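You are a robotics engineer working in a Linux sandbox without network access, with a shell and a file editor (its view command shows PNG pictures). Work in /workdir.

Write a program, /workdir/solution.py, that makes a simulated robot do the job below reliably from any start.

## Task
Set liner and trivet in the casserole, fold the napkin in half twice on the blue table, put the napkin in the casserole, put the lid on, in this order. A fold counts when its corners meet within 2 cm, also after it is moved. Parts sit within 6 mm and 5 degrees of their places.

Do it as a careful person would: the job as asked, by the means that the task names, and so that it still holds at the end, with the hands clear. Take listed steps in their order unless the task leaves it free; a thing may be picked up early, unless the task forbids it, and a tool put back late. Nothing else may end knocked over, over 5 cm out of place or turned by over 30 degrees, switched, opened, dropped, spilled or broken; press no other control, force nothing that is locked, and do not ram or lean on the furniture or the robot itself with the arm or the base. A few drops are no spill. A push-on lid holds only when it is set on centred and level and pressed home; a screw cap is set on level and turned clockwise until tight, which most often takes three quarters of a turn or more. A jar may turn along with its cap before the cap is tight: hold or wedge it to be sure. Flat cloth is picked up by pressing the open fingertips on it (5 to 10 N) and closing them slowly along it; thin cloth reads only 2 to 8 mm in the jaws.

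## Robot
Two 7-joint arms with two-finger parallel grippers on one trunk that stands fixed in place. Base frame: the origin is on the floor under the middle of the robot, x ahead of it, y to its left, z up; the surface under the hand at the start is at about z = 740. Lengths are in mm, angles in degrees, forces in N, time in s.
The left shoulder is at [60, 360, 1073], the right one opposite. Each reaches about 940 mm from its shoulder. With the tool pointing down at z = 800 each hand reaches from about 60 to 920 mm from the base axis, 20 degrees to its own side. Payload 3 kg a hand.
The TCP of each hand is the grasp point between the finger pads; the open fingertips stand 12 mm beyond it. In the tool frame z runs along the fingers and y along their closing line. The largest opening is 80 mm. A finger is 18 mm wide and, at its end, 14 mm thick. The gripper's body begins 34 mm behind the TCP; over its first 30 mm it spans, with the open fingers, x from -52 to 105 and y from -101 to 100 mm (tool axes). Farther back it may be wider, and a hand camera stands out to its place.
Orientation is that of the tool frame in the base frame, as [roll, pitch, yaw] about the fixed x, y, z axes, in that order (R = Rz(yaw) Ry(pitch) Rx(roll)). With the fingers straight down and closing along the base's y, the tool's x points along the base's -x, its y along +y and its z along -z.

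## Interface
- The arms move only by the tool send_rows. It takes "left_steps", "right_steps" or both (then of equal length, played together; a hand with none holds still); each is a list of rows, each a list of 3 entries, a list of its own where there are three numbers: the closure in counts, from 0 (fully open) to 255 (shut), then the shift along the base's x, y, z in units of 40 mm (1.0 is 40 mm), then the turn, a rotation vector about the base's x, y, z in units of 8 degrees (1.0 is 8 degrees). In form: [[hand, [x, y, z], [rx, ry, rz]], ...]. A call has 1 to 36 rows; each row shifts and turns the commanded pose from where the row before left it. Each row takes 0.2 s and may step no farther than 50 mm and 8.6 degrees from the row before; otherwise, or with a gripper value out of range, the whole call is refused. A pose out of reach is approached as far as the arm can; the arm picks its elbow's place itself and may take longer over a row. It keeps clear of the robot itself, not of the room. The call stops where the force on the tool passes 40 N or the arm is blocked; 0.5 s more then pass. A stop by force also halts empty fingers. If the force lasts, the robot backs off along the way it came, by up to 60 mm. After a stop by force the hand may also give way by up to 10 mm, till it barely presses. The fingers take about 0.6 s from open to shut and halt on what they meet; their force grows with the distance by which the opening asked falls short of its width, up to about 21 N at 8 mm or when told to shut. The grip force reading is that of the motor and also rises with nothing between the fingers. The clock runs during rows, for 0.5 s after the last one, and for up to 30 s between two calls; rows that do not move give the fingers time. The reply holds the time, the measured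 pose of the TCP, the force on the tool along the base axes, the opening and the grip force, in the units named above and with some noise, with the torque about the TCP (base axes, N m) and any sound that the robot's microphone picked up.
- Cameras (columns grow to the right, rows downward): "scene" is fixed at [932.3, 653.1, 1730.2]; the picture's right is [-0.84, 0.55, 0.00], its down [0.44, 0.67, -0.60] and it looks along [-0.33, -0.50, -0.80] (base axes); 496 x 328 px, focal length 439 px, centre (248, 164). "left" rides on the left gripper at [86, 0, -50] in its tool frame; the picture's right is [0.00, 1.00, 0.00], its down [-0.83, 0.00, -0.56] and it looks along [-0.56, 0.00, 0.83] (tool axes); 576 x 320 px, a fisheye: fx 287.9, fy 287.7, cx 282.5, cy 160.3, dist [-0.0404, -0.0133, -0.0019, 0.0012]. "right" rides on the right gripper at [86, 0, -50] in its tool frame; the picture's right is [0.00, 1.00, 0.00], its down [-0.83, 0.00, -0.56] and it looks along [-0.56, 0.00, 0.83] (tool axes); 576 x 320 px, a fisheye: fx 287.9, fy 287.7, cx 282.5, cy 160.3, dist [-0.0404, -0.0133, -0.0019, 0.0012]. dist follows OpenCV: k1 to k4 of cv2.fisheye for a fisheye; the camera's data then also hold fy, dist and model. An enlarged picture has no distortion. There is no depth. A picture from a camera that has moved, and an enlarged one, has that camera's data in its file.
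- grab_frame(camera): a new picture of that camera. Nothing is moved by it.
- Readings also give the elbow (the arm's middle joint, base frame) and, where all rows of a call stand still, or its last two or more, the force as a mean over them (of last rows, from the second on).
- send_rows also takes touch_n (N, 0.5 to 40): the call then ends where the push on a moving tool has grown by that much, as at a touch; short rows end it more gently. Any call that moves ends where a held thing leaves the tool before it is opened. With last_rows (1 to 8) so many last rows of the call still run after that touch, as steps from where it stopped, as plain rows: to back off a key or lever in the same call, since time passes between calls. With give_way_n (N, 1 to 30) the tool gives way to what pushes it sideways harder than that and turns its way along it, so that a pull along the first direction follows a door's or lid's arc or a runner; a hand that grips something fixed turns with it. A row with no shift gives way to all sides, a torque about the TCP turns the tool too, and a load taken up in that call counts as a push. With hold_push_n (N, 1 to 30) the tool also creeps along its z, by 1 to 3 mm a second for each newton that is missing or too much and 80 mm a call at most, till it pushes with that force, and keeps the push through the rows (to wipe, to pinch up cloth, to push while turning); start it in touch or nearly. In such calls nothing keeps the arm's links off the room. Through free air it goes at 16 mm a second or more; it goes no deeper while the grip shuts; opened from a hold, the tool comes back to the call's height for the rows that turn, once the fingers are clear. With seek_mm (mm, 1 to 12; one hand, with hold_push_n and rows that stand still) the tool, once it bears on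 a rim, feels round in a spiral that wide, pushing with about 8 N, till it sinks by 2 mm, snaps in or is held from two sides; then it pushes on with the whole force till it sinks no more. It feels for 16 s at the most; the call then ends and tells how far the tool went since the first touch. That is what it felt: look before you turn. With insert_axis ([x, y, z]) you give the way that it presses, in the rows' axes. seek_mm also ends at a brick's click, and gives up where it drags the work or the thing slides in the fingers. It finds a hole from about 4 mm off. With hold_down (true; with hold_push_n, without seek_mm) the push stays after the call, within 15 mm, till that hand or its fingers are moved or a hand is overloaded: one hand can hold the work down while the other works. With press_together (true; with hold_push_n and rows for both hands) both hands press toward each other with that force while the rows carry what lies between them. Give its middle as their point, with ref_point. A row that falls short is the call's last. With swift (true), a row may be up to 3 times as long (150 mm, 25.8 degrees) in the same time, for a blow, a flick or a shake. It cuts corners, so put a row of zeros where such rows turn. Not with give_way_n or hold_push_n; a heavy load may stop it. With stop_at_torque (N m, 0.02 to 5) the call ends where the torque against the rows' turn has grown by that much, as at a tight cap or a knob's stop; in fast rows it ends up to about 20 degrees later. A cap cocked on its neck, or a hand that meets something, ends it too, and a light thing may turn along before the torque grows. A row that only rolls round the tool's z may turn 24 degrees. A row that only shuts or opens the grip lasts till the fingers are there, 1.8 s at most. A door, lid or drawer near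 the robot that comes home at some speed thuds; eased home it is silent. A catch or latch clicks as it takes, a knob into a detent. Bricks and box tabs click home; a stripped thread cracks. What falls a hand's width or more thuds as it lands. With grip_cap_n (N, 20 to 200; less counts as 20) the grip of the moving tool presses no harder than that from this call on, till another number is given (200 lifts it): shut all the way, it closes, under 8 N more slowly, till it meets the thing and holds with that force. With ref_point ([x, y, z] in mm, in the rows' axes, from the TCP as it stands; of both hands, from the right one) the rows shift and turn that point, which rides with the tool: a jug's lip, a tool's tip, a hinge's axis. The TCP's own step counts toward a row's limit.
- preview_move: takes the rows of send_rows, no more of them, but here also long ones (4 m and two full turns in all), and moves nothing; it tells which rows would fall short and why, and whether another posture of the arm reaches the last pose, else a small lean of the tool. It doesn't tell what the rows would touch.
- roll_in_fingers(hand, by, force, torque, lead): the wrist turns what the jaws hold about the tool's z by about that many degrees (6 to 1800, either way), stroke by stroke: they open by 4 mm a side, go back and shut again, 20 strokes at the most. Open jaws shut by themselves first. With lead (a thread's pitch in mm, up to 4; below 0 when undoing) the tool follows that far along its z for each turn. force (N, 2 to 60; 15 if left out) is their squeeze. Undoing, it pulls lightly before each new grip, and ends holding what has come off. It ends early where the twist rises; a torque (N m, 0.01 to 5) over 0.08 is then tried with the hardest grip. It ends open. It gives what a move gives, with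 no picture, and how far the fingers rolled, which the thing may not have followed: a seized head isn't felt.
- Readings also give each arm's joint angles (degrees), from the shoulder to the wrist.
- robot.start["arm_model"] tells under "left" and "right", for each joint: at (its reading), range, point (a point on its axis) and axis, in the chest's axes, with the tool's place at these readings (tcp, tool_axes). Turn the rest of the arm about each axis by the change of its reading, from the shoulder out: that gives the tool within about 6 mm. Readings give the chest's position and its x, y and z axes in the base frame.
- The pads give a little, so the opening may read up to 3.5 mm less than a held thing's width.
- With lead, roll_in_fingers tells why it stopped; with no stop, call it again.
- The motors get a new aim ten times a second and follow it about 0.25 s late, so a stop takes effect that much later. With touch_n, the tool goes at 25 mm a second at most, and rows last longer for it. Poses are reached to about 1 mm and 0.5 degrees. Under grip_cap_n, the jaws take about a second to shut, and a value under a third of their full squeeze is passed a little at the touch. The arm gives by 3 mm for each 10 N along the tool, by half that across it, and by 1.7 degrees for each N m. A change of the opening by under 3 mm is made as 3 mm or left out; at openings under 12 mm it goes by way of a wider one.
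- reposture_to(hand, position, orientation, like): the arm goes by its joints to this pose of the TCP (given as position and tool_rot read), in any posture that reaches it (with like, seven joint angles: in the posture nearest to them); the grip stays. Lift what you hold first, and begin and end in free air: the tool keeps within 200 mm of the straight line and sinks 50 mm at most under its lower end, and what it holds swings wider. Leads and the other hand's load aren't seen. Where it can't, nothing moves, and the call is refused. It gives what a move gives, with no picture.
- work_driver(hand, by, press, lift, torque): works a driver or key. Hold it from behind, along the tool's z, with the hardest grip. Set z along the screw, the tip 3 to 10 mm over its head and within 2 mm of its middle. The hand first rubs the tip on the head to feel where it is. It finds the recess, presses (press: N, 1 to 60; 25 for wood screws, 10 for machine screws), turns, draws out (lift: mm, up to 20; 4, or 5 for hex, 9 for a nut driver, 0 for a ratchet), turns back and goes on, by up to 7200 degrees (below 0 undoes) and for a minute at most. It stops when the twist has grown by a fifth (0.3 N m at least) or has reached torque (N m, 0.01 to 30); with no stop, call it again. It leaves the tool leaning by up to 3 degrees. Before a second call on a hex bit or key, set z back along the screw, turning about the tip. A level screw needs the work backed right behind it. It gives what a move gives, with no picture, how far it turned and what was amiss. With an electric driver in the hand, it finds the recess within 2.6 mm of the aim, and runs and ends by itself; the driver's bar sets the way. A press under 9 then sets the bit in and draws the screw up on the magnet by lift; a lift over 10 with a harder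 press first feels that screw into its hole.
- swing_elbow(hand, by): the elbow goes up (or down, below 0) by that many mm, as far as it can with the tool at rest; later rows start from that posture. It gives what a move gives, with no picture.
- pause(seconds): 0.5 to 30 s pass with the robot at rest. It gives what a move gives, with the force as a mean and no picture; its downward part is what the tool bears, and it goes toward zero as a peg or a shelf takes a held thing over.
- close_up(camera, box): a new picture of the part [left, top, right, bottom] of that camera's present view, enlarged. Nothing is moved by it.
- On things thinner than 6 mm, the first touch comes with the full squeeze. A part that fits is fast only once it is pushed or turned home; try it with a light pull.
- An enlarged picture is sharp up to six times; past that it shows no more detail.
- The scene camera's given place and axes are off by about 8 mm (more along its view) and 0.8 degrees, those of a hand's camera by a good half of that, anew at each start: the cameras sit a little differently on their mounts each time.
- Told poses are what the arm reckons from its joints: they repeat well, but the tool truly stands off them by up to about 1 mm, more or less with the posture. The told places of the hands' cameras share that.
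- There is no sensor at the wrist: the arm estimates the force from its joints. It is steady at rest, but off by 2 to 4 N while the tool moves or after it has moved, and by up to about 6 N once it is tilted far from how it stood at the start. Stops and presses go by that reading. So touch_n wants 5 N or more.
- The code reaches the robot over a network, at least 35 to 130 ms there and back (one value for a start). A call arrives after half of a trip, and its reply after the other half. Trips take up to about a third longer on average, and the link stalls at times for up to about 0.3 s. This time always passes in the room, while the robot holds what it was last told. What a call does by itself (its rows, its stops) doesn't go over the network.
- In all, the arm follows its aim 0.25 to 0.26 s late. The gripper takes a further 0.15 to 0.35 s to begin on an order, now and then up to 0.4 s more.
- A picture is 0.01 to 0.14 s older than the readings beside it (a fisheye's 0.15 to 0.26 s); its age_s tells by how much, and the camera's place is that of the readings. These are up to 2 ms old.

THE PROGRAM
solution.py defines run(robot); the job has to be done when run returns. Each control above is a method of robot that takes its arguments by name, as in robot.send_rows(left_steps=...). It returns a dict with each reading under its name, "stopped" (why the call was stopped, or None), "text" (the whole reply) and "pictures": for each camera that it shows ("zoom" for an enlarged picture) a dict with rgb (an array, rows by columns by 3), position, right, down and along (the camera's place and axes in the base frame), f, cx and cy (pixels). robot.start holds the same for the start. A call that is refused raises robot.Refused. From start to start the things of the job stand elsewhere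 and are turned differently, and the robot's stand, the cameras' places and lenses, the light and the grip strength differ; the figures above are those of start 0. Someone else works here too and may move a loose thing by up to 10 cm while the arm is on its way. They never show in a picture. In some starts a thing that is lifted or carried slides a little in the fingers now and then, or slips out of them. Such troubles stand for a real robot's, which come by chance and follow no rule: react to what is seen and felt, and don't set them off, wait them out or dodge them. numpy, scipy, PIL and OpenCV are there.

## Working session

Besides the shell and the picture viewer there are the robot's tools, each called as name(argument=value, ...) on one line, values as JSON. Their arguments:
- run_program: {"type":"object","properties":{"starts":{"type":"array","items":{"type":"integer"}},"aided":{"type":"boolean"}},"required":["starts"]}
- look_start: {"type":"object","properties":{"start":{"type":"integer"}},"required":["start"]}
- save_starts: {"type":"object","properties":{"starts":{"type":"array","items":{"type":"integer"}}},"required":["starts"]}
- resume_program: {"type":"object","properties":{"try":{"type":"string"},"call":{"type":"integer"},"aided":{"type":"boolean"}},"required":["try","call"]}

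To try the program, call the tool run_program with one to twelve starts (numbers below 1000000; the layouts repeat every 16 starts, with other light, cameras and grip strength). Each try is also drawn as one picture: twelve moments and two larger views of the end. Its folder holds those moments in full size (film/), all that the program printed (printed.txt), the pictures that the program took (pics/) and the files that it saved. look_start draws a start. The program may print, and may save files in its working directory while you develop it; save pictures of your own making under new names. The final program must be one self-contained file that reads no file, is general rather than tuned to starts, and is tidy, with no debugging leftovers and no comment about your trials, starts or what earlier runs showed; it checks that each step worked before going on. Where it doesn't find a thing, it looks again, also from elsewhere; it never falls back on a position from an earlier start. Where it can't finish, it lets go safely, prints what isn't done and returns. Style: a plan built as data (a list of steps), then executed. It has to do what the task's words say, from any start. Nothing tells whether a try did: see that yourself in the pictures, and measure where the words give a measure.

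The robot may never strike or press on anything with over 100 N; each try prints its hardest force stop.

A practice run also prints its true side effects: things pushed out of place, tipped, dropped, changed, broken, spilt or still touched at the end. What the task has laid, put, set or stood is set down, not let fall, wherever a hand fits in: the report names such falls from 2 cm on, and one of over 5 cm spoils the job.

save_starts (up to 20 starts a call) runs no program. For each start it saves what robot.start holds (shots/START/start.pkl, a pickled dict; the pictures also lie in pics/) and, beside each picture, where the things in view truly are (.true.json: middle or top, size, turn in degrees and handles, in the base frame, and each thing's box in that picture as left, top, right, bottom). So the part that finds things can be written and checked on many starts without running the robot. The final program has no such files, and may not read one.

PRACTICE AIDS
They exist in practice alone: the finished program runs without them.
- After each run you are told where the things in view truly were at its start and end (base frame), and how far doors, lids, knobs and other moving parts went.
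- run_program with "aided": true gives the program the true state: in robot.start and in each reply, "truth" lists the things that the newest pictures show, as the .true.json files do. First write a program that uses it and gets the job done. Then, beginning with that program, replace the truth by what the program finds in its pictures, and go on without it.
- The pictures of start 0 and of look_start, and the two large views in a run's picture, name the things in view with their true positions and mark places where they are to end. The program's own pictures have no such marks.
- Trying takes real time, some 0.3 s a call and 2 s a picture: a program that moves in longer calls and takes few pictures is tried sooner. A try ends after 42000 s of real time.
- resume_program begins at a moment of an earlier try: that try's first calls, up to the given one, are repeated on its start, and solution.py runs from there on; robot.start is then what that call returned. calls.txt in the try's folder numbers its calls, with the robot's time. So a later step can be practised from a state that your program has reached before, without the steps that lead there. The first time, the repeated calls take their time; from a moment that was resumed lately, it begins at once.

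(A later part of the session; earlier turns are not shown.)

```bash
cd /workdir/dev && cat build.sh && wc -l src/*.py && cat src/d_job.py
```

```text
#!/bin/bash
cd /workdir/dev/src
cat a_motion.py b_vision.py c_eyes.py d_job.py > /workdir/solution.py
if [ "$1" = dev ]; then cat z_dev.py $2 >> /workdir/solution.py; fi
python3 -m pyflakes /workdir/solution.py 2>/dev/null | head; python3 -c "import ast;ast.parse(open('/workdir/solution.py').read())"; wc -l /workdir/solution.py
   286 src/a_motion.py
   281 src/b_vision.py
   137 src/c_eyes.py
   564 src/d_job.py
    13 src/r_cal.py
    31 src/r_p3.py
    29 src/r_p4.py
    20 src/r_p5.py
    27 src/r_p6.py
    33 src/r_p7.py
    19 src/r_p8.py
    37 src/r_p9.py
    24 src/r_pinch.py
    13 src/r_show.py
     6 src/r_sm.py
     8 src/r_sm2.py
    34 src/r_trace.py
    48 src/x_elbow.py
   253 src/x_exp.py
    18 src/x_res.py
   131 src/x_run.py
   115 src/x_run25.py
    20 src/y_drop.py
    20 src/y_drop2.py
    51 src/y_lay.py
    15 src/y_lid.py
    55 src/y_p2.py
    22 src/y_pinch.py
    14 src/y_re.py
    21 src/y_rim.py
    76 src/y_stress.py
    12 src/y_stress2.py
    21 src/y_wide.py
   117 src/z_dev.py
  2571 total


# ---------------------------------------------------------------- rigid parts

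CARRY_Z = CLEAR_Z - 15

# The hand's place from the middle of a level rim, its orientation there, and that to carry the part in.
Grip = namedtuple('Grip', 'offset rot carrying')


def rim_grips(around, yaw, tilt, radius, depth):
    """Grips on a rim, given for the left hand."""
    def grips(hand, centre):
        side = SIDE[hand]
        for angle in (0, 25, -25, 50, -50, 75, -75):
            offset = heading(side * around + angle) * radius - UP * depth
            yield Grip(offset, tool(side * yaw + angle, 0, side * tilt), tool(side * yaw))
    return grips


def knob_grips(hand, centre):
    """Grips on the lid's knob, with the wrist leaning ever more toward the shoulder."""
    for lean in range(20, 42, 2):
        rot = tool(bearing(centre - shoulder(hand)) - 180 * SIDE[hand], -lean)
        yield Grip(UP * 27, rot, rot)


# How a part is set in: into what, the height of its rim once it is seated, the rim that shows
# it to be so, the grips to choose from, the jaws' opening before, on and after the part, and how
# far it may still be above its seat when the hand lets go. The liner and the trivet leave no
# room for a finger beside them, so the outer fingertip stops over the rim below. The trivet
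# hangs tilted for that, with its far side close to the liner's floor.
Setting = namedtuple('Setting', 'part into seat mark grips opening held release drop')
LINER_IN = Setting(LINER, CASSEROLE, TABLE_Z + 62, LINER, rim_grips(180, -90, 0, 108.5, 8.5), 33, (1, 6), 12, 25)
TRIVET_IN = Setting(TRIVET, LINER, TABLE_Z + 32, TRIVET, rim_grips(90, 0, 12, 102, 2.5), 33, (1, 6), 17, 32)
LID_ON = Setting(LID, LINER, TABLE_Z + 64, KNOB, knob_grips, 70, (33, 42), 70, 7)


class Setter:
    """Picks up a round part and sets it in or on the casserole."""

    def __init__(self, arms, eyes, setting):
        self.arms, self.eyes, self.setting, self.part = arms, eyes, setting, setting.part
        self.hand = self.home = self.place = self.grip = self.in_hand = self.left_at = None

    def run(self):
        if self.left_at is not None and apart(self.left_at, self.place) < CASSEROLE.radius + self.part.radius + 20:
            if self.seated():
                return
            self.retrieve()
        self.place = self.eyes.locate_rim(self.setting.into)
        self.choose_grip()
        self.approach(Ring(self.home))
        if not self.still_there():
            raise Trouble(f'the {self.part.name} has been moved')
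        self.take(Ring(self.home))
        try:
            self.lift()
            self.lower(self.align())
        except Trouble:
            self.put_back()
            raise
        finally:
            self.let_go()
        if not self.seated():
            raise Trouble(f'the {self.part.name} is not seated')

    def retrieve(self):
        """Takes the part back to the table if it has come to lie on the casserole or to lean on it."""
        ring = self.eyes.locate_fallen(self.hand, self.part, self.left_at, self.place)
        if ring is not None:
            self.grip = self.free_grip(ring)
            if self.grip is None:
                raise Trouble(f'the fingers cannot get at the fallen {self.part.name}')
            self.approach(ring)
            self.take(ring)
            try:
                self.lift()
                self.put_back()
            finally:
                self.let_go()

    def holds(self):
        least, most = self.setting.held
        return least < self.arms.width(self.hand) < most

    def expected_ring(self):
        position, rot = self.arms.pose(self.hand)
        return Ring(position + rot @ self.in_hand.centre, rot @ self.in_hand.normal)

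    def note_ring(self, ring):
        position, rot = self.arms.pose(self.hand)
        self.in_hand = Ring((ring.centre - position) @ rot, ring.normal @ rot)

    def pose_on(self, ring, grip):
        lie = swing(UP, ring.normal)
        return ring.centre + lie @ grip.offset, lie @ grip.rot

    def free_grip(self, ring):
        """A grip that is clear of the table and the casserole's rim, and within reach at ring and at home."""
        best, best_clearance = None, -np.inf
        for grip in self.setting.grips(self.hand, self.home):
            poses = [self.pose_on(where, grip) for where in (ring, Ring(self.home))]
            tips = poses[0][0] - UP * FINGERTIP
            clear = tips[2] > self.place[2] or abs(apart(tips, self.place) - LINER.radius) > 40
            clearance = min(tips[2] - TABLE_Z, 22)
            if clear and clearance > best_clearance + 1 and all(reach_left(self.hand, *pose) > 12 for pose in poses):
                best, best_clearance = grip, clearance
        return best

    def choose_grip(self):
        """Finds the part on the table and a grip on it for the nearer hand."""
        for _ in range(3):
            self.home = self.eyes.locate_rim(self.part)
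            self.hand = nearer_hand(self.home)
            self.grip = self.free_grip(Ring(self.home))
            if self.grip is not None:
                return
            self.draw_near(self.home)
        raise Trouble(f'the {self.part.name} is out of reach')

    def draw_near(self, centre):
        """Slides the part toward the shoulder, with the fingertips pressed on its near side."""
        arms, hand = self.arms, self.hand
        home = bearing(shoulder(hand) - centre)
        ways = [50 * heading(home + angle) for angle in (0, 20, -20, 40, -40, 60, -60)]
        shift = max(ways, key=lambda way: min(apart(centre + way, self.eyes.places[CASSEROLE]), 265))
        spot = centre + unit(shift) * (self.part.radius - 35)
        rot = tool(home + 180 - 180 * SIDE[hand], -20)
        arms.make_way(hand, spot)
        arms.travel(hand, at(spot, CLEAR_Z), rot, 30)
        arms.move(hand, spot + UP * 50)
        if arms.feel_down(hand, centre[2] + 5, 2.5):
            arms.drag(hand, shift, 9)
        arms.raise_to(hand, centre[2] + 70, 10)
        self.eyes.places[self.part] = centre + shift

    def approach(self, ring):
        position, rot = self.pose_on(ring, self.grip)
        above = position + ring.normal * 55
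        self.arms.make_way(self.hand, ring.centre)
        self.arms.travel(self.hand, at(above, max(CLEAR_Z, above[2] + 60)), rot, self.setting.opening)
        self.arms.move(self.hand, above, rot)

    def still_there(self):
        now = find_level_rim(self.eyes.views([self.hand])[0], self.part, self.home, support=0.15)
        return (now is not None and apart(now, self.home) < 8) or self.eyes.seen_twice(self.part, self.home)

    def take(self, ring):
        arms, hand, (position, _) = self.arms, self.hand, self.pose_on(ring, self.grip)
        arms.feel_to(hand, position)
        if np.linalg.norm(arms.pose(hand)[0] - position) > 3.5:
            raise Trouble(f'the fingers landed on the {self.part.name}')
        arms.grip([hand], 0)
        if not self.holds():
            raise Trouble(f'the fingers missed the {self.part.name}')
        self.note_ring(ring)

    def lift(self):
        z = self.arms.pose(self.hand)[0][2]
        self.arms.raise_to(self.hand, z + 30, 5)
        self.arms.raise_to(self.hand, max(z + 100, CARRY_Z), 12)

    def bring(self, goal):
        """Moves the hand so that the part's rim comes to goal."""
        (position, rot), ring = self.arms.pose(self.hand), self.expected_ring()
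        correction = swing(ring.normal, goal.normal)
        self.arms.move(self.hand, goal.centre + correction @ (position - ring.centre), correction @ rot, 8)

    def align(self):
        """Holds the part right over its place, as seen by the other hand."""
        place, carrying = self.place, self.grip.carrying
        normal = carrying @ self.in_hand.normal
        sag = self.part.radius * np.linalg.norm(normal[:2])
        goal = Ring(place + UP * (20 + sag) + normal * self.part.height, normal)
        self.arms.make_way(self.hand, place)
        if not self.holds():
            raise Trouble(f'the {self.part.name} has slipped out')
        self.arms.move(self.hand, goal.centre - carrying @ self.in_hand.centre, carrying, 20)
        for _ in range(4):
            views = self.eyes.look_from_side(other(self.hand), (goal.centre + place) / 2)
            foot, _ = match_outline(views[0], CASSEROLE_FOOT, Ring(at(place, TABLE_Z + 5)), 110)
            if apart(foot.centre, place) > 9:
                raise Trouble('the casserole has been moved')
            ring, support = fit_loose_rim(views, self.part, self.expected_ring())
            if support < 0.35 or not self.holds():
                raise Trouble(f'the {self.part.name} is not where the hand should hold it')
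            self.note_ring(ring)
            self.bring(goal)
            if np.linalg.norm(ring.centre - goal.centre) < 3 and np.linalg.norm(ring.normal - normal) < 0.025:
                return goal
        raise Trouble(f'the {self.part.name} keeps sliding in the fingers')

    def lower(self, ring):
        """Lowers the part till it touches down or a fingertip is just above the rim below."""
        seated = self.setting.seat + self.arms.pose(self.hand)[0][2] - ring.centre[2]
        if not self.arms.feel_down(self.hand, seated + self.setting.drop + 6):
            self.arms.feel_down(self.hand, max(seated - 10, self.place[2] + FINGERTIP + 2.5), 1.5)
        if self.holds() and self.expected_ring().centre[2] > self.setting.seat + self.setting.drop:
            raise Trouble(f'the {self.part.name} caught on the way down')

    def let_go(self):
        """Eases off what the fingers have touched, opens them and lifts the hand."""
        arms, hand = self.arms, self.hand
        self.left_at = self.expected_ring().centre
        self.eyes.places[self.part] = at(self.left_at, self.home[2])
        eased = arms.pose(hand)[0] + UP
        for _ in range(3):
            arms.move(hand, eased, step=4)
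            if not arms.grip([hand], self.setting.release):
                break
        arms.raise_to(hand, eased[2] + 30, 8)
        arms.raise_to(hand, CLEAR_Z)

    def put_back(self):
        """Lowers the part, if it is still held, to where it stood on the table."""
        if self.holds():
            arms, hand, (position, rot) = self.arms, self.hand, self.pose_on(Ring(self.home), self.grip)
            arms.raise_to(hand, CARRY_Z, 10)
            arms.move(hand, at(position, arms.pose(hand)[0][2]), rot, 20)
            arms.feel_down(hand, position[2] - 3, 3)

    def seated(self):
        """Looks whether the part sits level and centred in its seat."""
        eyes, mark, hand = self.eyes, self.setting.mark, nearer_hand(self.place)
        seat = at(self.place, self.setting.seat + mark.height - self.part.height)
        view = eyes.look_down(hand, seat, 330, -60 * SIDE[hand])
        ring, support = fit_level_rim(view, mark, seat)
        if support < 0.5 or apart(ring.centre, seat) > 5 or (self.part is TRIVET and count_holes(view, seat) < 9):
            return False
        eyes.top[self.part], eyes.places[self.part] = self.setting.seat, at(ring.centre, self.setting.seat)
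        eyes.places[CASSEROLE] = at(seat, eyes.top[CASSEROLE])
        return True


# ---------------------------------------------------------------- the napkin

HAND_BODY = np.array([[x, y, -34] for x in (-52, 35) for y in (-101, -50, 0, 50, 101)]
                     + [[x, y, -34] for x in (70, 105) for y in (-45, 0, 45)], float)
TOUCH_Z = CLOTH_Z + FINGERTIP
TRIVET_FLOOR = TRIVET_IN.seat - 15


def rectangle(line, width, behind, ahead):
    return np.array([heading(line) * u + heading(line + 90) * v
                     for u in np.linspace(-width / 2, width / 2, 7) for v in np.linspace(-behind, ahead, 5)])


# The least that each hand's jaws read with all layers between them, and the most if these lie flat.
Layers = namedtuple('Layers', 'left right most')
TWO_PINCHED = Layers(1.2, 1.2, 3.5)
FOUR_PINCHED = Layers(1.4, 2.1, 7.2)
FOUR_SCOOPED = Layers(1.4, 2.45, 7.2)

# A fold pinches up the cloth's middle line with both hands, lifts it till the halves hang side
# by side, and draws it down along the table. A Fold holds the cloth's width and length before
# it, the hands' place at the pinch, where they aim from the cloth's middle (along the line and
# ahead), the jaws' openings to try there, the push and the layers that it gathers, the hands' way
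# down and the room that the cloth takes meanwhile, both about the spot where it comes to lie,
# and the hands' next place.
Fold = namedtuple('Fold', 'size pinch aim openings push layers way step footprint then')
FIRST_PINCH = Pair(0, 0, TOUCH_Z, 90, 170)
SECOND_PINCH = Pair(0, 0, TOUCH_Z, 135, 100, 8)
FIRST_END = Pair(0, 0, TOUCH_Z + 5, 45, 166).shifted(45)
SECOND_END = Pair(0, 0, TOUCH_Z + 12, 100, 98, 8, 22).shifted(45)
FIRST_FOLD = Fold((260, 260), FIRST_PINCH, (0, 1), (38, 35, 33), 8, TWO_PINCHED,
                  [FIRST_END.shifted(-162, 126), FIRST_END], 10,
                  rectangle(FIRST_END.line, 262, 116, 66), SECOND_PINCH)
SECOND_FOLD = Fold((130, 260), SECOND_PINCH, (0, -2.5), (41, 37), 10, FOUR_PINCHED,
                   [SECOND_END.shifted(*key) for key in ((-192, 118), (-102, 84), (-32, 18), (0, 0))], 7,
                   rectangle(SECOND_END.line, 134, 136, 100), SECOND_END.shifted(10, tilt=0))

# A ridge that leaves less of the cloth's length beside it has pleats in it.
CLEAN_SPAN = 203.0

# The elbows are swung out while the hands work side by side, which keeps the wrists apart.
SWIVEL = {'left': 65, 'right': 30}
RIDGE_LIFT = 24.0
SCOOP_TILT = 10.0

# How far a fingertip is slipped under the folded napkin and how high it lifts the crease, try by try.
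SCOOPS = [(15, 11), (19, 15), (12, 8)]

# The hands' way into the casserole, as (ahead, up, tilt) from the trivet's middle. The hem is let
# down behind the casserole and drawn in over its rim, so that all layers trail and none turns under.
OVER_THE_RIM = [(-146, 178, 24), (-146, 128, 24), (-90, 126, 22), (-55, 102, 18), (-25, 68, 15),
                (0, 47, 15), (23, 34, 15), (45, 25, 15)]


class Folder:
    """Folds the napkin and lays it in the casserole, with both hands."""

    def __init__(self, arms, eyes):
        self.arms, self.eyes = arms, eyes
        self.openings = {fold.size: cycle(fold.openings) for fold in (FIRST_FOLD, SECOND_FOLD)}
        self.aims = {fold.size: at(fold.aim, 0) for fold in (FIRST_FOLD, SECOND_FOLD)}
        self.scoops = cycle(SCOOPS)
        self.lifted_for = None
        self.stowed_at = None

    def room(self, spots, footprint, poses):
        """For each spot, the least margin that cloth and hands have about it."""
        casserole, lid = self.eyes.places[CASSEROLE], self.eyes.places[LID]
        cloth = spots[:, None] + footprint
        margins = [apart(cloth, casserole).min(1) - CASSEROLE.radius, apart(cloth, lid).min(1) - LID.radius,
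                   cloth[..., 0].min(1) - self.eyes.table_edge + 15]
        for hand, (position, rot) in poses:
            body = spots[:, None] + position + HAND_BODY @ rot.T
            margins += [reach_left(hand, spots + position, rot),
                        np.where(body[..., 2] < TABLE_Z + 72, apart(body, casserole) - CASSEROLE.radius, np.inf).min(1),
                        np.where(body[..., 2] < TABLE_Z + 56, apart(body, lid) - 20, np.inf).min(1)]
        return np.min(margins, axis=0)

    def free_spot(self, fold, near):
        spots = grid(np.array([600.0, 0, 0]), 400, 5).reshape(-1, 3)
        poses = [pose for pair in (*fold.way, fold.then) for pose in pair.poses().items()]
        return spots[np.argmax(np.minimum(self.room(spots, fold.footprint, poses), 35) - 0.03 * apart(spots, near))]

    def with_room(self, pair, height=400):
        """The cloth's outline, after sliding it to where both hands can get at it if need be."""
        for _ in range(3):
            cloth = self.eyes.locate_cloth(pair.line, height)
            footprint = rectangle(cloth.line, cloth.width - 20, cloth.length / 2 - 10, cloth.length / 2 - 10)
            shifts = np.array([heading(cloth.line + 90 * k) * d for d in (0, *range(30, 120, 5)) for k in range(4)])
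            room = self.room(at(cloth.centre, 0) + shifts, footprint, pair._replace(line=cloth.line).poses().items())
            shift = shifts[np.argmax(np.minimum(room, 18) - 0.02 * apart(shifts, [0, 0]))]
            if room[0] > 8 or not shift.any():
                return cloth
            self.slide(cloth, shift)
        raise Trouble('there is no room for the hands at the napkin')

    def slide(self, cloth, shift):
        """Draws the cloth over the table by pressing two fingertips on its leading edge."""
        arms, way, hand = self.arms, unit(shift), nearer_hand(cloth.centre)
        along = abs(way @ heading(cloth.line)) > 0.7
        spot = cloth.centre + way * ((cloth.width if along else cloth.length) / 2 - 30)
        rot = tool(cloth.line - 90 * (not along) - 180 * (hand == 'left' and along))
        arms.make_way(hand, spot)
        arms.travel(hand, at(spot, CLEAR_Z), rot, 80)
        arms.move(hand, at(spot, TOUCH_Z + 5), rot, 12)
        arms.drag(hand, shift, 6)
        arms.raise_to(hand, TOUCH_Z + 45, 10)
        self.eyes.places[NAPKIN] = cloth.centre + shift

    def come_down(self, pair, opening):
        """Brings the hands together high up, and down to pair."""
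        wide = pair._replace(gap=260, z=CLEAR_Z, tilt=0)
        closer = pair._replace(gap=max(pair.gap, 150), z=TABLE_Z + 95)
        for hand in sorted(HANDS, key=lambda hand: apart(self.arms.pose(hand)[0], pair)):
            self.arms.travel(hand, *uncramped(hand, *wide.poses()[hand]), opening, SWIVEL[hand])
        self.arms.move_all(closer.poses(), 12)
        self.arms.move_pair([closer, pair._replace(z=TABLE_Z + 60), pair], 6)

    def still_there(self, cloth):
        """Whether the cloth lies under the fingers as it was seen from above, or was seen so twice."""
        view, position = self.eyes.views(['right'])[0], self.arms.pose('right')[0]
        behind, ahead = cloth_ends(view, position, cloth.line)
        outside, _ = cloth_ends(view, position, cloth.line - 90)
        along, forward, _ = (position - cloth.centre) @ turn(UP, cloth.line)
        as_seen = (abs(ahead - behind + 2 * forward) < 9 and abs(behind + ahead - cloth.length) < 30
                   and abs(outside - along - cloth.width / 2) < 10)
        return as_seen or self.eyes.seen_twice(NAPKIN, cloth.centre)

    def holds(self, layers):
        """Whether both hands have all layers flat between their jaws."""
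        return all(getattr(layers, hand) < self.arms.width(hand) < layers.most for hand in HANDS)

    def ends(self, line):
        """How far the cloth reaches behind and ahead of the fingers, at each hand."""
        return np.transpose([cloth_ends(view, self.arms.pose(hand)[0], line)
                             for hand, view in zip(HANDS, self.eyes.views(HANDS))])

    def pinch(self, pair, fold, opening):
        """Gathers the cloth between the fingertips, lifts the ridge and checks it."""
        self.arms.slide_jaws([opening] * 8, hold_push_n=fold.push)
        self.arms.slide_jaws([*range(opening - 4, 12, -4), 0, 0, 0], hold_push_n=fold.push)
        self.arms.move_pair([pair, pair.shifted(up=RIDGE_LIFT)], 4)
        behind, ahead = self.ends(pair.line)
        uneven = max(ahead - behind, key=abs)
        if not self.holds(fold.layers) or abs(uneven) > 14 or min(behind + ahead) < CLEAN_SPAN:
            self.aims[fold.size][1] += 2.5 * np.sign(uneven) * (abs(uneven) > 14)
            self.smooth_out(pair, fold, opening)
            raise Trouble('the pinch did not gather all layers evenly')

    def smooth_out(self, pair, fold, opening):
        """Lowers the ridge and spreads it flat with the fingertips pressed on it."""
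        self.arms.move_pair([pair.shifted(up=RIDGE_LIFT), pair.shifted(up=4)], 4)
        self.arms.slide_jaws([0] * 6, hold_push_n=fold.push)
        self.arms.slide_jaws(range(14, opening + 6, 4), hold_push_n=fold.push)
        self.arms.slide_jaws([opening + 4] * 3, UP * 16)

    def carry(self, keys, step):
        """Takes the held cloth through keys; where the arms cannot, they lower it as far as it goes."""
        try:
            self.arms.move_pair(keys, step)
        except Trouble:
            poses = {hand: self.arms.pose(hand) for hand in HANDS}
            low = {hand: (at(position, min(position[2], TOUCH_Z + 12)), rot) for hand, (position, rot) in poses.items()}
            self.arms.follow(self.arms.line_to(low, 5), touch_n=6)
            raise

    def release(self, pair, opening=30):
        """Opens the jaws and takes the hands up and away from the crease."""
        self.arms.grip(HANDS, opening)
        off = pair.shifted(opening / 2, 40)
        self.arms.move_pair([pair, off])
        self.arms.move_pair([off, off._replace(z=CLEAR_Z, tilt=0, gap=pair.gap + 100)], 25)

    def folded(self, fold):
        return self.eyes.locate_cloth(fold.then.line).measures(130, fold.size[0])

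    def fold(self, fold):
        if self.lifted_for is fold and self.folded(fold):
            return
        cloth = self.with_room(fold.pinch)
        if not cloth.measures(*fold.size):
            raise Trouble('the napkin does not lie as it should for this fold')
        spot = self.free_spot(fold, cloth.centre)
        pair = fold.pinch.about(cloth.centre + turn(UP, cloth.line) @ self.aims[fold.size])._replace(line=cloth.line)
        opening = next(self.openings[fold.size])
        self.come_down(pair.shifted(up=6), opening)
        if not self.still_there(cloth):
            raise Trouble('the napkin has been moved')
        self.pinch(pair, fold, opening)
        self.lifted_for, self.eyes.places[NAPKIN] = fold, at(spot, CLOTH_Z)
        way = [key.about(spot) for key in fold.way]
        held = pair.shifted(up=RIDGE_LIFT, gap=way[0].gap)
        self.carry([held, held._replace(z=TOUCH_Z + 132), way[0]], 10)
        self.carry(way, fold.step)
        self.release(way[-1])
        if not self.folded(fold):
            raise Trouble('the corners do not meet')

    def scoop(self, cloth):
        """Slips a fingertip of each hand under the folded napkin's crease and grips it."""
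        ahead = heading(cloth.line + 90)
        sine, cosine = np.sin(np.radians(SCOOP_TILT)), np.cos(np.radians(SCOOP_TILT))
        closing, fingers = ahead * cosine - UP * sine, -ahead * sine - UP * cosine
        crease = at(cloth.centre + ahead * cloth.length / 2, CLOTH_Z + 14 * sine)

        def front_tip_at(forward, up, opening):
            position = crease + ahead * forward + UP * up - closing * opening / 2 - fingers * FINGERTIP
            return Pair(*position, cloth.line, SECOND_END.gap, SECOND_END.lean, SCOOP_TILT)

        depth, lift = next(self.scoops)
        before, under, shut = front_tip_at(6, 0, 60), front_tip_at(-depth, lift, 60), front_tip_at(-depth - 8, lift, 4)
        self.come_down(before, 60)
        self.arms.move_pair([before, front_tip_at(-5, 0, 60), under], 3)
        self.arms.slide_jaws([*range(54, 11, -6), 0, 0], np.subtract(shut[:3], under[:3]))
        self.arms.slide_jaws([0] * 3)
        if not self.holds(FOUR_SCOOPED):
            self.release(shut)
            raise Trouble('the fingers did not get the whole crease')
        return shut

    def bring_over_casserole(self, pair):
        """Carries the napkin to hang over the casserole; gives the hands' place at the trivet's middle."""
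        place, high = self.eyes.places[LINER], TRIVET_FLOOR + FINGERTIP + 185
        hanging = pair.shifted(-70, tilt=0, z=high)
        self.carry([pair, pair.shifted(-10, 20), hanging._replace(z=TABLE_Z + 145), hanging], 10)
        for _ in range(3):
            middle = Pair(*place[:2], TRIVET_FLOOR + FINGERTIP, facing(place), pair.gap, pair.lean)
            above = middle.shifted(-68, z=high, tilt=10)
            self.carry([hanging, above], 15)
            now = find_level_rim(self.eyes.views(['right'])[0], LINER, place, support=0.3)
            if now is None or apart(now, place) < 6:
                break
            hanging, place = above, now
        return middle, above

    def lay_in_casserole(self):
        self.eyes.locate_rim(LINER)
        cloth = self.with_room(SECOND_FOLD.then, 300)
        if not cloth.measures(130, 130):
            raise Trouble('the napkin does not lie folded')
        middle, above = self.bring_over_casserole(self.scoop(cloth))
        way = [middle.shifted(ahead, up, tilt=tilt) for ahead, up, tilt in OVER_THE_RIM]
        self.carry([above, *way], 7)
        self.stowed_at = middle
        self.eyes.top[NAPKIN] = TRIVET_FLOOR + 8
        self.eyes.places[NAPKIN] = at(middle, self.eyes.top[NAPKIN])
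        self.release(way[-1], 22)

    def stow(self):
        if self.stowed_at is None:
            self.lay_in_casserole()
        cloth = self.eyes.locate_cloth(self.stowed_at.line, 330)
        if apart(cloth.centre, self.stowed_at) > 25 or not cloth.measures(130, 130):
            raise Trouble('the napkin does not lie folded in the casserole')


# ---------------------------------------------------------------- the plan

class Job:
    """The actions that the plan's steps name."""

    def __init__(self, robot):
        self.arms = Arms(robot)
        self.eyes = Eyes(self.arms)
        self.folder = Folder(self.arms, self.eyes)
        self.setters = {}

    def find(self, *parts):
        self.eyes.survey(*parts)

    def calibrate(self, hand):
        self.eyes.calibrate(hand)

    def set_in(self, setting):
        self.setters.setdefault(setting.part, Setter(self.arms, self.eyes, setting)).run()

    def fold(self, fold):
        self.folder.fold(fold)

    def stow(self):
        self.folder.stow()

    def clear_hands(self):
        """Lets go of whatever the fingers are on and lifts both hands clear."""
        shut = [hand for hand in HANDS if self.arms.width(hand) < 25]
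        if shut:
            self.arms.grip(shut, 30)
        low = {hand: self.arms.pose(hand) for hand in HANDS if self.arms.pose(hand)[0][2] < CLEAR_Z - 5}
        if low:
            self.arms.follow(self.arms.line_to({h: (at(p, CLEAR_Z), rot) for h, (p, rot) in low.items()}, 12))

    def park(self):
        for hand in HANDS:
            self.arms.park(hand)


Step = namedtuple('Step', 'title action arguments tries')
PLAN = [
    Step('find the things', Job.find, (CASSEROLE, LINER, TRIVET, LID, NAPKIN), 2),
    Step('calibrate the left camera', Job.calibrate, ('left',), 4),
    Step('calibrate the right camera', Job.calibrate, ('right',), 4),
    Step('set the liner in the casserole', Job.set_in, (LINER_IN,), 6),
    Step('set the trivet in the liner', Job.set_in, (TRIVET_IN,), 6),
    Step('fold the napkin in half', Job.fold, (FIRST_FOLD,), 6),
    Step('fold the napkin in half again', Job.fold, (SECOND_FOLD,), 10),
    Step('put the napkin in the casserole', Job.stow, (), 7),
    Step('put the lid on', Job.set_in, (LID_ON,), 6),
]
WIND_UP = Step('take the hands away', Job.park, (), 2)


def carry_out(job, step):
    """Tries a step till it has worked; an unusable picture counts as a failed try."""
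    for _ in range(step.tries):
        try:
            step.action(job, *step.arguments)
            return True
        except (Trouble, job.arms.robot.Refused, IndexError, ValueError) as trouble:
            print(f'{step.title}: {trouble}')
            job.clear_hands()
    return False


def run(robot):
    job, to_do = Job(robot), list(PLAN)
    while to_do and carry_out(job, to_do[0]):
        to_do.pop(0)
    carry_out(job, WIND_UP)
    print('Not done: ' + '; '.join(step.title for step in to_do) if to_do else 'Done.')
```

```bash
cd /workdir/dev && cat src/a_motion.py
```

```text
"""Line a casserole with liner and trivet, fold a napkin twice, lay it in and put the lid on.

Lengths are in mm and angles in degrees, in the robot's base frame.
"""
from collections import namedtuple
from itertools import cycle

import cv2
import numpy as np
from scipy import ndimage
from scipy.optimize import least_squares
from scipy.spatial.transform import Rotation

HANDS = ('left', 'right')
SIDE = {'left': 1, 'right': -1}
TABLE_Z = 740.0
CLEAR_Z = 900.0
FINGERTIP = 12.0
UP = np.array([0.0, 0.0, 1.0])
TOOL_DOWN = np.diag([-1.0, 1.0, -1.0])
PARKING = {'left': np.array([320.0, 480.0, 1080.0]), 'right': np.array([340.0, -400.0, 1080.0])}

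# How the joints change as the upper arm swings the elbow outward while the tool stays.
ELBOW_OUT = np.array([-0.9, 0.5, 1.0, 0.0, -0.7, 0.0, 0.5])


class Trouble(Exception):
    """A step did not go as it should."""


# ---------------------------------------------------------------- geometry

def turn(axis, angle):
    return Rotation.from_rotvec(np.asarray(axis, float) * angle, degrees=True).as_matrix()


def heading(angle):
    return np.array([np.cos(np.radians(angle)), np.sin(np.radians(angle)), 0.0])


def bearing(vector):
    return np.degrees(np.arctan2(vector[1], vector[0]))


def at(point, z):
    return np.array([point[0], point[1], z], float)


def unit(vector):
    return vector / np.linalg.norm(vector)


def swing(a, b):
    """The smallest turn that takes the direction a to the direction b."""
    axis = np.cross(a, b)
    sine = np.linalg.norm(axis)
    return turn(axis / (sine + 1e-12), np.degrees(np.arctan2(sine, a @ b)))


def apart(a, b):
    """Distance in the table's plane."""
    return np.linalg.norm(np.asarray(a)[..., :2] - np.asarray(b)[..., :2], axis=-1)


def tool(yaw, lean=0.0, tilt=0.0):
    """Fingers down; lean moves the wrist to the camera's side, tilt along the closing line."""
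    return turn(UP, yaw) @ turn([1, 0, 0], -tilt) @ turn([0, 1, 0], -lean) @ TOOL_DOWN


def yaw_of(hand, rot):
    """The tool's yaw, within the range that this hand's wrist can turn through."""
    middle = -SIDE[hand] * 65
    return middle + (bearing(rot[:, 1]) - 90 - middle + 180) % 360 - 180


def other(hand):
    return 'left' if hand == 'right' else 'right'


def nearer_hand(point):
    return 'left' if point[1] > 0 else 'right'


def shoulder(hand):
    return np.array([60.0, SIDE[hand] * 360.0, 1073.0])


def facing(point):
    """The line along which the two hands stand side by side at point with the arms well apart."""
    return 90 + np.mean([bearing(point - shoulder(hand)) for hand in HANDS])


def reach_left(hand, position, rot):
    """How much farther the arm could stretch with the tool in this pose."""
    axis = rot[:, 2]
    arm = position - 207 * axis - shoulder(hand)
    along = arm @ axis
    across = np.sqrt((arm ** 2).sum(-1) - along ** 2) - 88
    return 715 - np.hypot(along, across)


def uncramped(hand, position, rot):
    """The pose, moved out from the shoulder if the arm would be tightly folded in it."""
    outward = unit(at(position - shoulder(hand), 0))
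    return position + outward * max(reach_left(hand, position, rot) - 360, 0), rot


class Pair(namedtuple('Pair', 'x y z line gap lean tilt', defaults=[0, 0])):
    """Both hands back to back on one crease.

    line is the bearing from the right hand to the left one. Cloth is drawn toward
    line + 90, and tilt lets the wrists lead that way.
    """

    @property
    def ahead(self):
        return heading(self.line + 90)

    def shifted(self, ahead=0.0, up=0.0, **changes):
        x, y, z = np.array(self[:3]) + self.ahead * ahead + UP * up
        return self._replace(x=x, y=y, z=z)._replace(**changes)

    def about(self, spot):
        return self._replace(x=self.x + spot[0], y=self.y + spot[1])

    def poses(self):
        half = heading(self.line) * self.gap / 2
        return {'left': (np.array(self[:3]) + half, tool(self.line - 180, self.lean, -self.tilt)),
                'right': (np.array(self[:3]) - half, tool(self.line, self.lean, self.tilt))}


# ---------------------------------------------------------------- motion

class Arms:
    """Moves the hands by poses and tells where a move did not end as asked."""

    def __init__(self, robot):
        self.robot = robot
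        self.state = robot.start
        self.closure = dict.fromkeys(HANDS, 0)

    def pose(self, hand):
        rot = Rotation.from_euler('xyz', self.state[hand + '_tool_rot'], degrees=True)
        return np.array(self.state[hand + '_position'], float), rot.as_matrix()

    def width(self, hand):
        return self.state[hand + '_grip_width']

    def set_opening(self, hand, opening):
        self.closure[hand] = int(round(255 * (1 - opening / 80)))

    def send(self, rows, **options):
        self.state = self.robot.send_rows(**{h + '_steps': r for h, r in rows.items()}, **options)
        return self.state['stopped']

    def still_row(self, hand):
        return [self.closure[hand], [0, 0, 0], [0, 0, 0]]

    def grip(self, hands, opening):
        for hand in hands:
            self.set_opening(hand, opening)
        return self.send({hand: [self.still_row(hand)] * 5 for hand in hands})

    def miss(self, entry):
        """How far the hands are from the poses of entry, a degree counting as 1.5 mm."""
        misses = []
        for hand, (position, rot) in entry.items():
            now, now_rot = self.pose(hand)
            twist = np.degrees(Rotation.from_matrix(rot @ now_rot.T).magnitude())
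            misses += [np.linalg.norm(position - now), 1.5 * twist]
        return max(misses)

    def rows_through(self, path):
        rows = {}
        for hand in path[0]:
            poses = [self.pose(hand)] + [entry[hand] for entry in path]
            rows[hand] = []
            for (p0, r0), (p1, r1) in zip(poses, poses[1:]):
                spin = Rotation.from_matrix(r1 @ r0.T).as_rotvec(degrees=True)
                count = int(max(np.linalg.norm(p1 - p0) / 49, np.linalg.norm(spin) / 8.5)) + 1
                row = [self.closure[hand], ((p1 - p0) / 40 / count).tolist(), (spin / 8 / count).tolist()]
                rows[hand] += [row] * count
        length = max(map(len, rows.values()))
        return {hand: (r + [self.still_row(hand)] * length)[:min(length, 36)] for hand, r in rows.items()}

    def follow(self, path, **options):
        """Plays the entries {hand: pose} of path, one a row; returns why it stopped, if it did."""
        shortfalls = 0
        while path:
            part = path[:34]
            stopped = self.send(self.rows_through(part), **options)
            if stopped and 'other arm' not in stopped:
                return stopped
            misses = [self.miss(entry) for entry in part]
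            if misses[-1] < 4.5:
                path = path[34:]
                continue
            shortfalls += 1
            if shortfalls > 9:
                return 'a hand cannot get to its pose'
            path = path[min(np.argmin(misses) + shortfalls // 3, len(part) - 1):]
        return None

    def line_to(self, goals, step):
        legs, count = {}, 1
        for hand, (position, rot) in goals.items():
            start, start_rot = self.pose(hand)
            yaw = yaw_of(hand, rot) - yaw_of(hand, start_rot)
            rest = Rotation.from_matrix(turn(UP, -yaw) @ rot @ start_rot.T).as_rotvec(degrees=True)
            legs[hand] = start, start_rot, position - start, yaw, rest
            count = max(count, np.linalg.norm(position - start) / step,
                        (abs(yaw) + np.linalg.norm(rest)) / 8)
        return [{hand: (start + shift * s, turn(UP, yaw * s) @ turn(rest, s) @ start_rot)
                 for hand, (start, start_rot, shift, yaw, rest) in legs.items()}
                for s in np.linspace(0, 1, int(np.ceil(count)) + 1)[1:]]

    def move_all(self, goals, step):
        stopped = self.follow(self.line_to(goals, step))
        if stopped:
            raise Trouble(stopped)

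    def move(self, hand, position, rot=None, step=30.0):
        self.move_all({hand: (position, self.pose(hand)[1] if rot is None else rot)}, step)

    def travel(self, hand, position, rot, opening, swivel=0):
        """Takes an empty hand up and through free air to a pose, with the elbow up and swung out by swivel."""
        self.raise_to(hand, CLEAR_Z)
        if abs(self.width(hand) - opening) > 3:
            self.grip([hand], opening)
        slew = -SIDE[hand] * bearing(position - shoulder(hand))
        like = np.array([slew, 15, 0, 100, 0, 65, slew + SIDE[hand] * yaw_of(hand, rot)]) + swivel * ELBOW_OUT
        try:
            self.state = self.robot.reposture_to(
                hand=hand, position=position.tolist(), like=like.tolist(),
                orientation=Rotation.from_matrix(rot).as_euler('xyz', degrees=True).tolist())
        except self.robot.Refused:
            self.follow(self.line_to({hand: (position, rot)}, 45))

    def raise_to(self, hand, z, step=20.0):
        position = self.pose(hand)[0]
        if position[2] < z - 1:
            self.move(hand, at(position, z), step=step)

    def feel_to(self, hand, position, step=4.0):
        """Moves the hand gently; tells whether it touched something on the way."""
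        return bool(self.follow(self.line_to({hand: (position, self.pose(hand)[1])}, step), touch_n=6))

    def feel_down(self, hand, z, step=4.0):
        return self.feel_to(hand, at(self.pose(hand)[0], z), step)

    def drag(self, hand, shift, push):
        """Presses the fingertips on what is right under them and shifts them sideways."""
        count = round(np.linalg.norm(shift) / 5)
        row = [self.closure[hand], (shift / 40 / count).tolist(), [0, 0, 0]]
        self.send({hand: [self.still_row(hand)] * 6 + [row] * count}, hold_push_n=push)

    def move_pair(self, keys, step=8.0):
        """Takes both hands through the given Pairs, the first of which is where they stand."""
        path = []
        for a, b in zip(keys, keys[1:]):
            change = np.subtract(b, a)
            arc = np.radians(abs(change[3])) * a.gap / 2
            count = max(1, (np.linalg.norm(change[:3]) + arc) / step, np.abs(change[[3, 5, 6]]).sum() / 4)
            path += [Pair(*(np.array(a) + change * s)).poses()
                     for s in np.linspace(0, 1, int(np.ceil(count)) + 1)[1:]]
        stopped = self.follow(path)
        if stopped:
            raise Trouble(stopped)

    def slide_jaws(self, openings, shift=(0, 0, 0), **options):
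        """Takes the jaws of both hands through these openings, one a row, while the hands shift."""
        rows = {hand: [] for hand in HANDS}
        for opening in openings:
            for hand in HANDS:
                self.set_opening(hand, opening)
                rows[hand].append([self.closure[hand], (np.divide(shift, 40 * len(openings))).tolist(), [0, 0, 0]])
        self.send(rows, **options)

    def park(self, hand):
        if np.linalg.norm(self.pose(hand)[0] - PARKING[hand]) > 20:
            self.travel(hand, PARKING[hand], tool(0), 80)

    def make_way(self, hand, spot):
        """Parks the other hand if it is near the spot that this one is going to."""
        if apart(self.pose(other(hand))[0], spot) < 450:
            self.park(other(hand))
```

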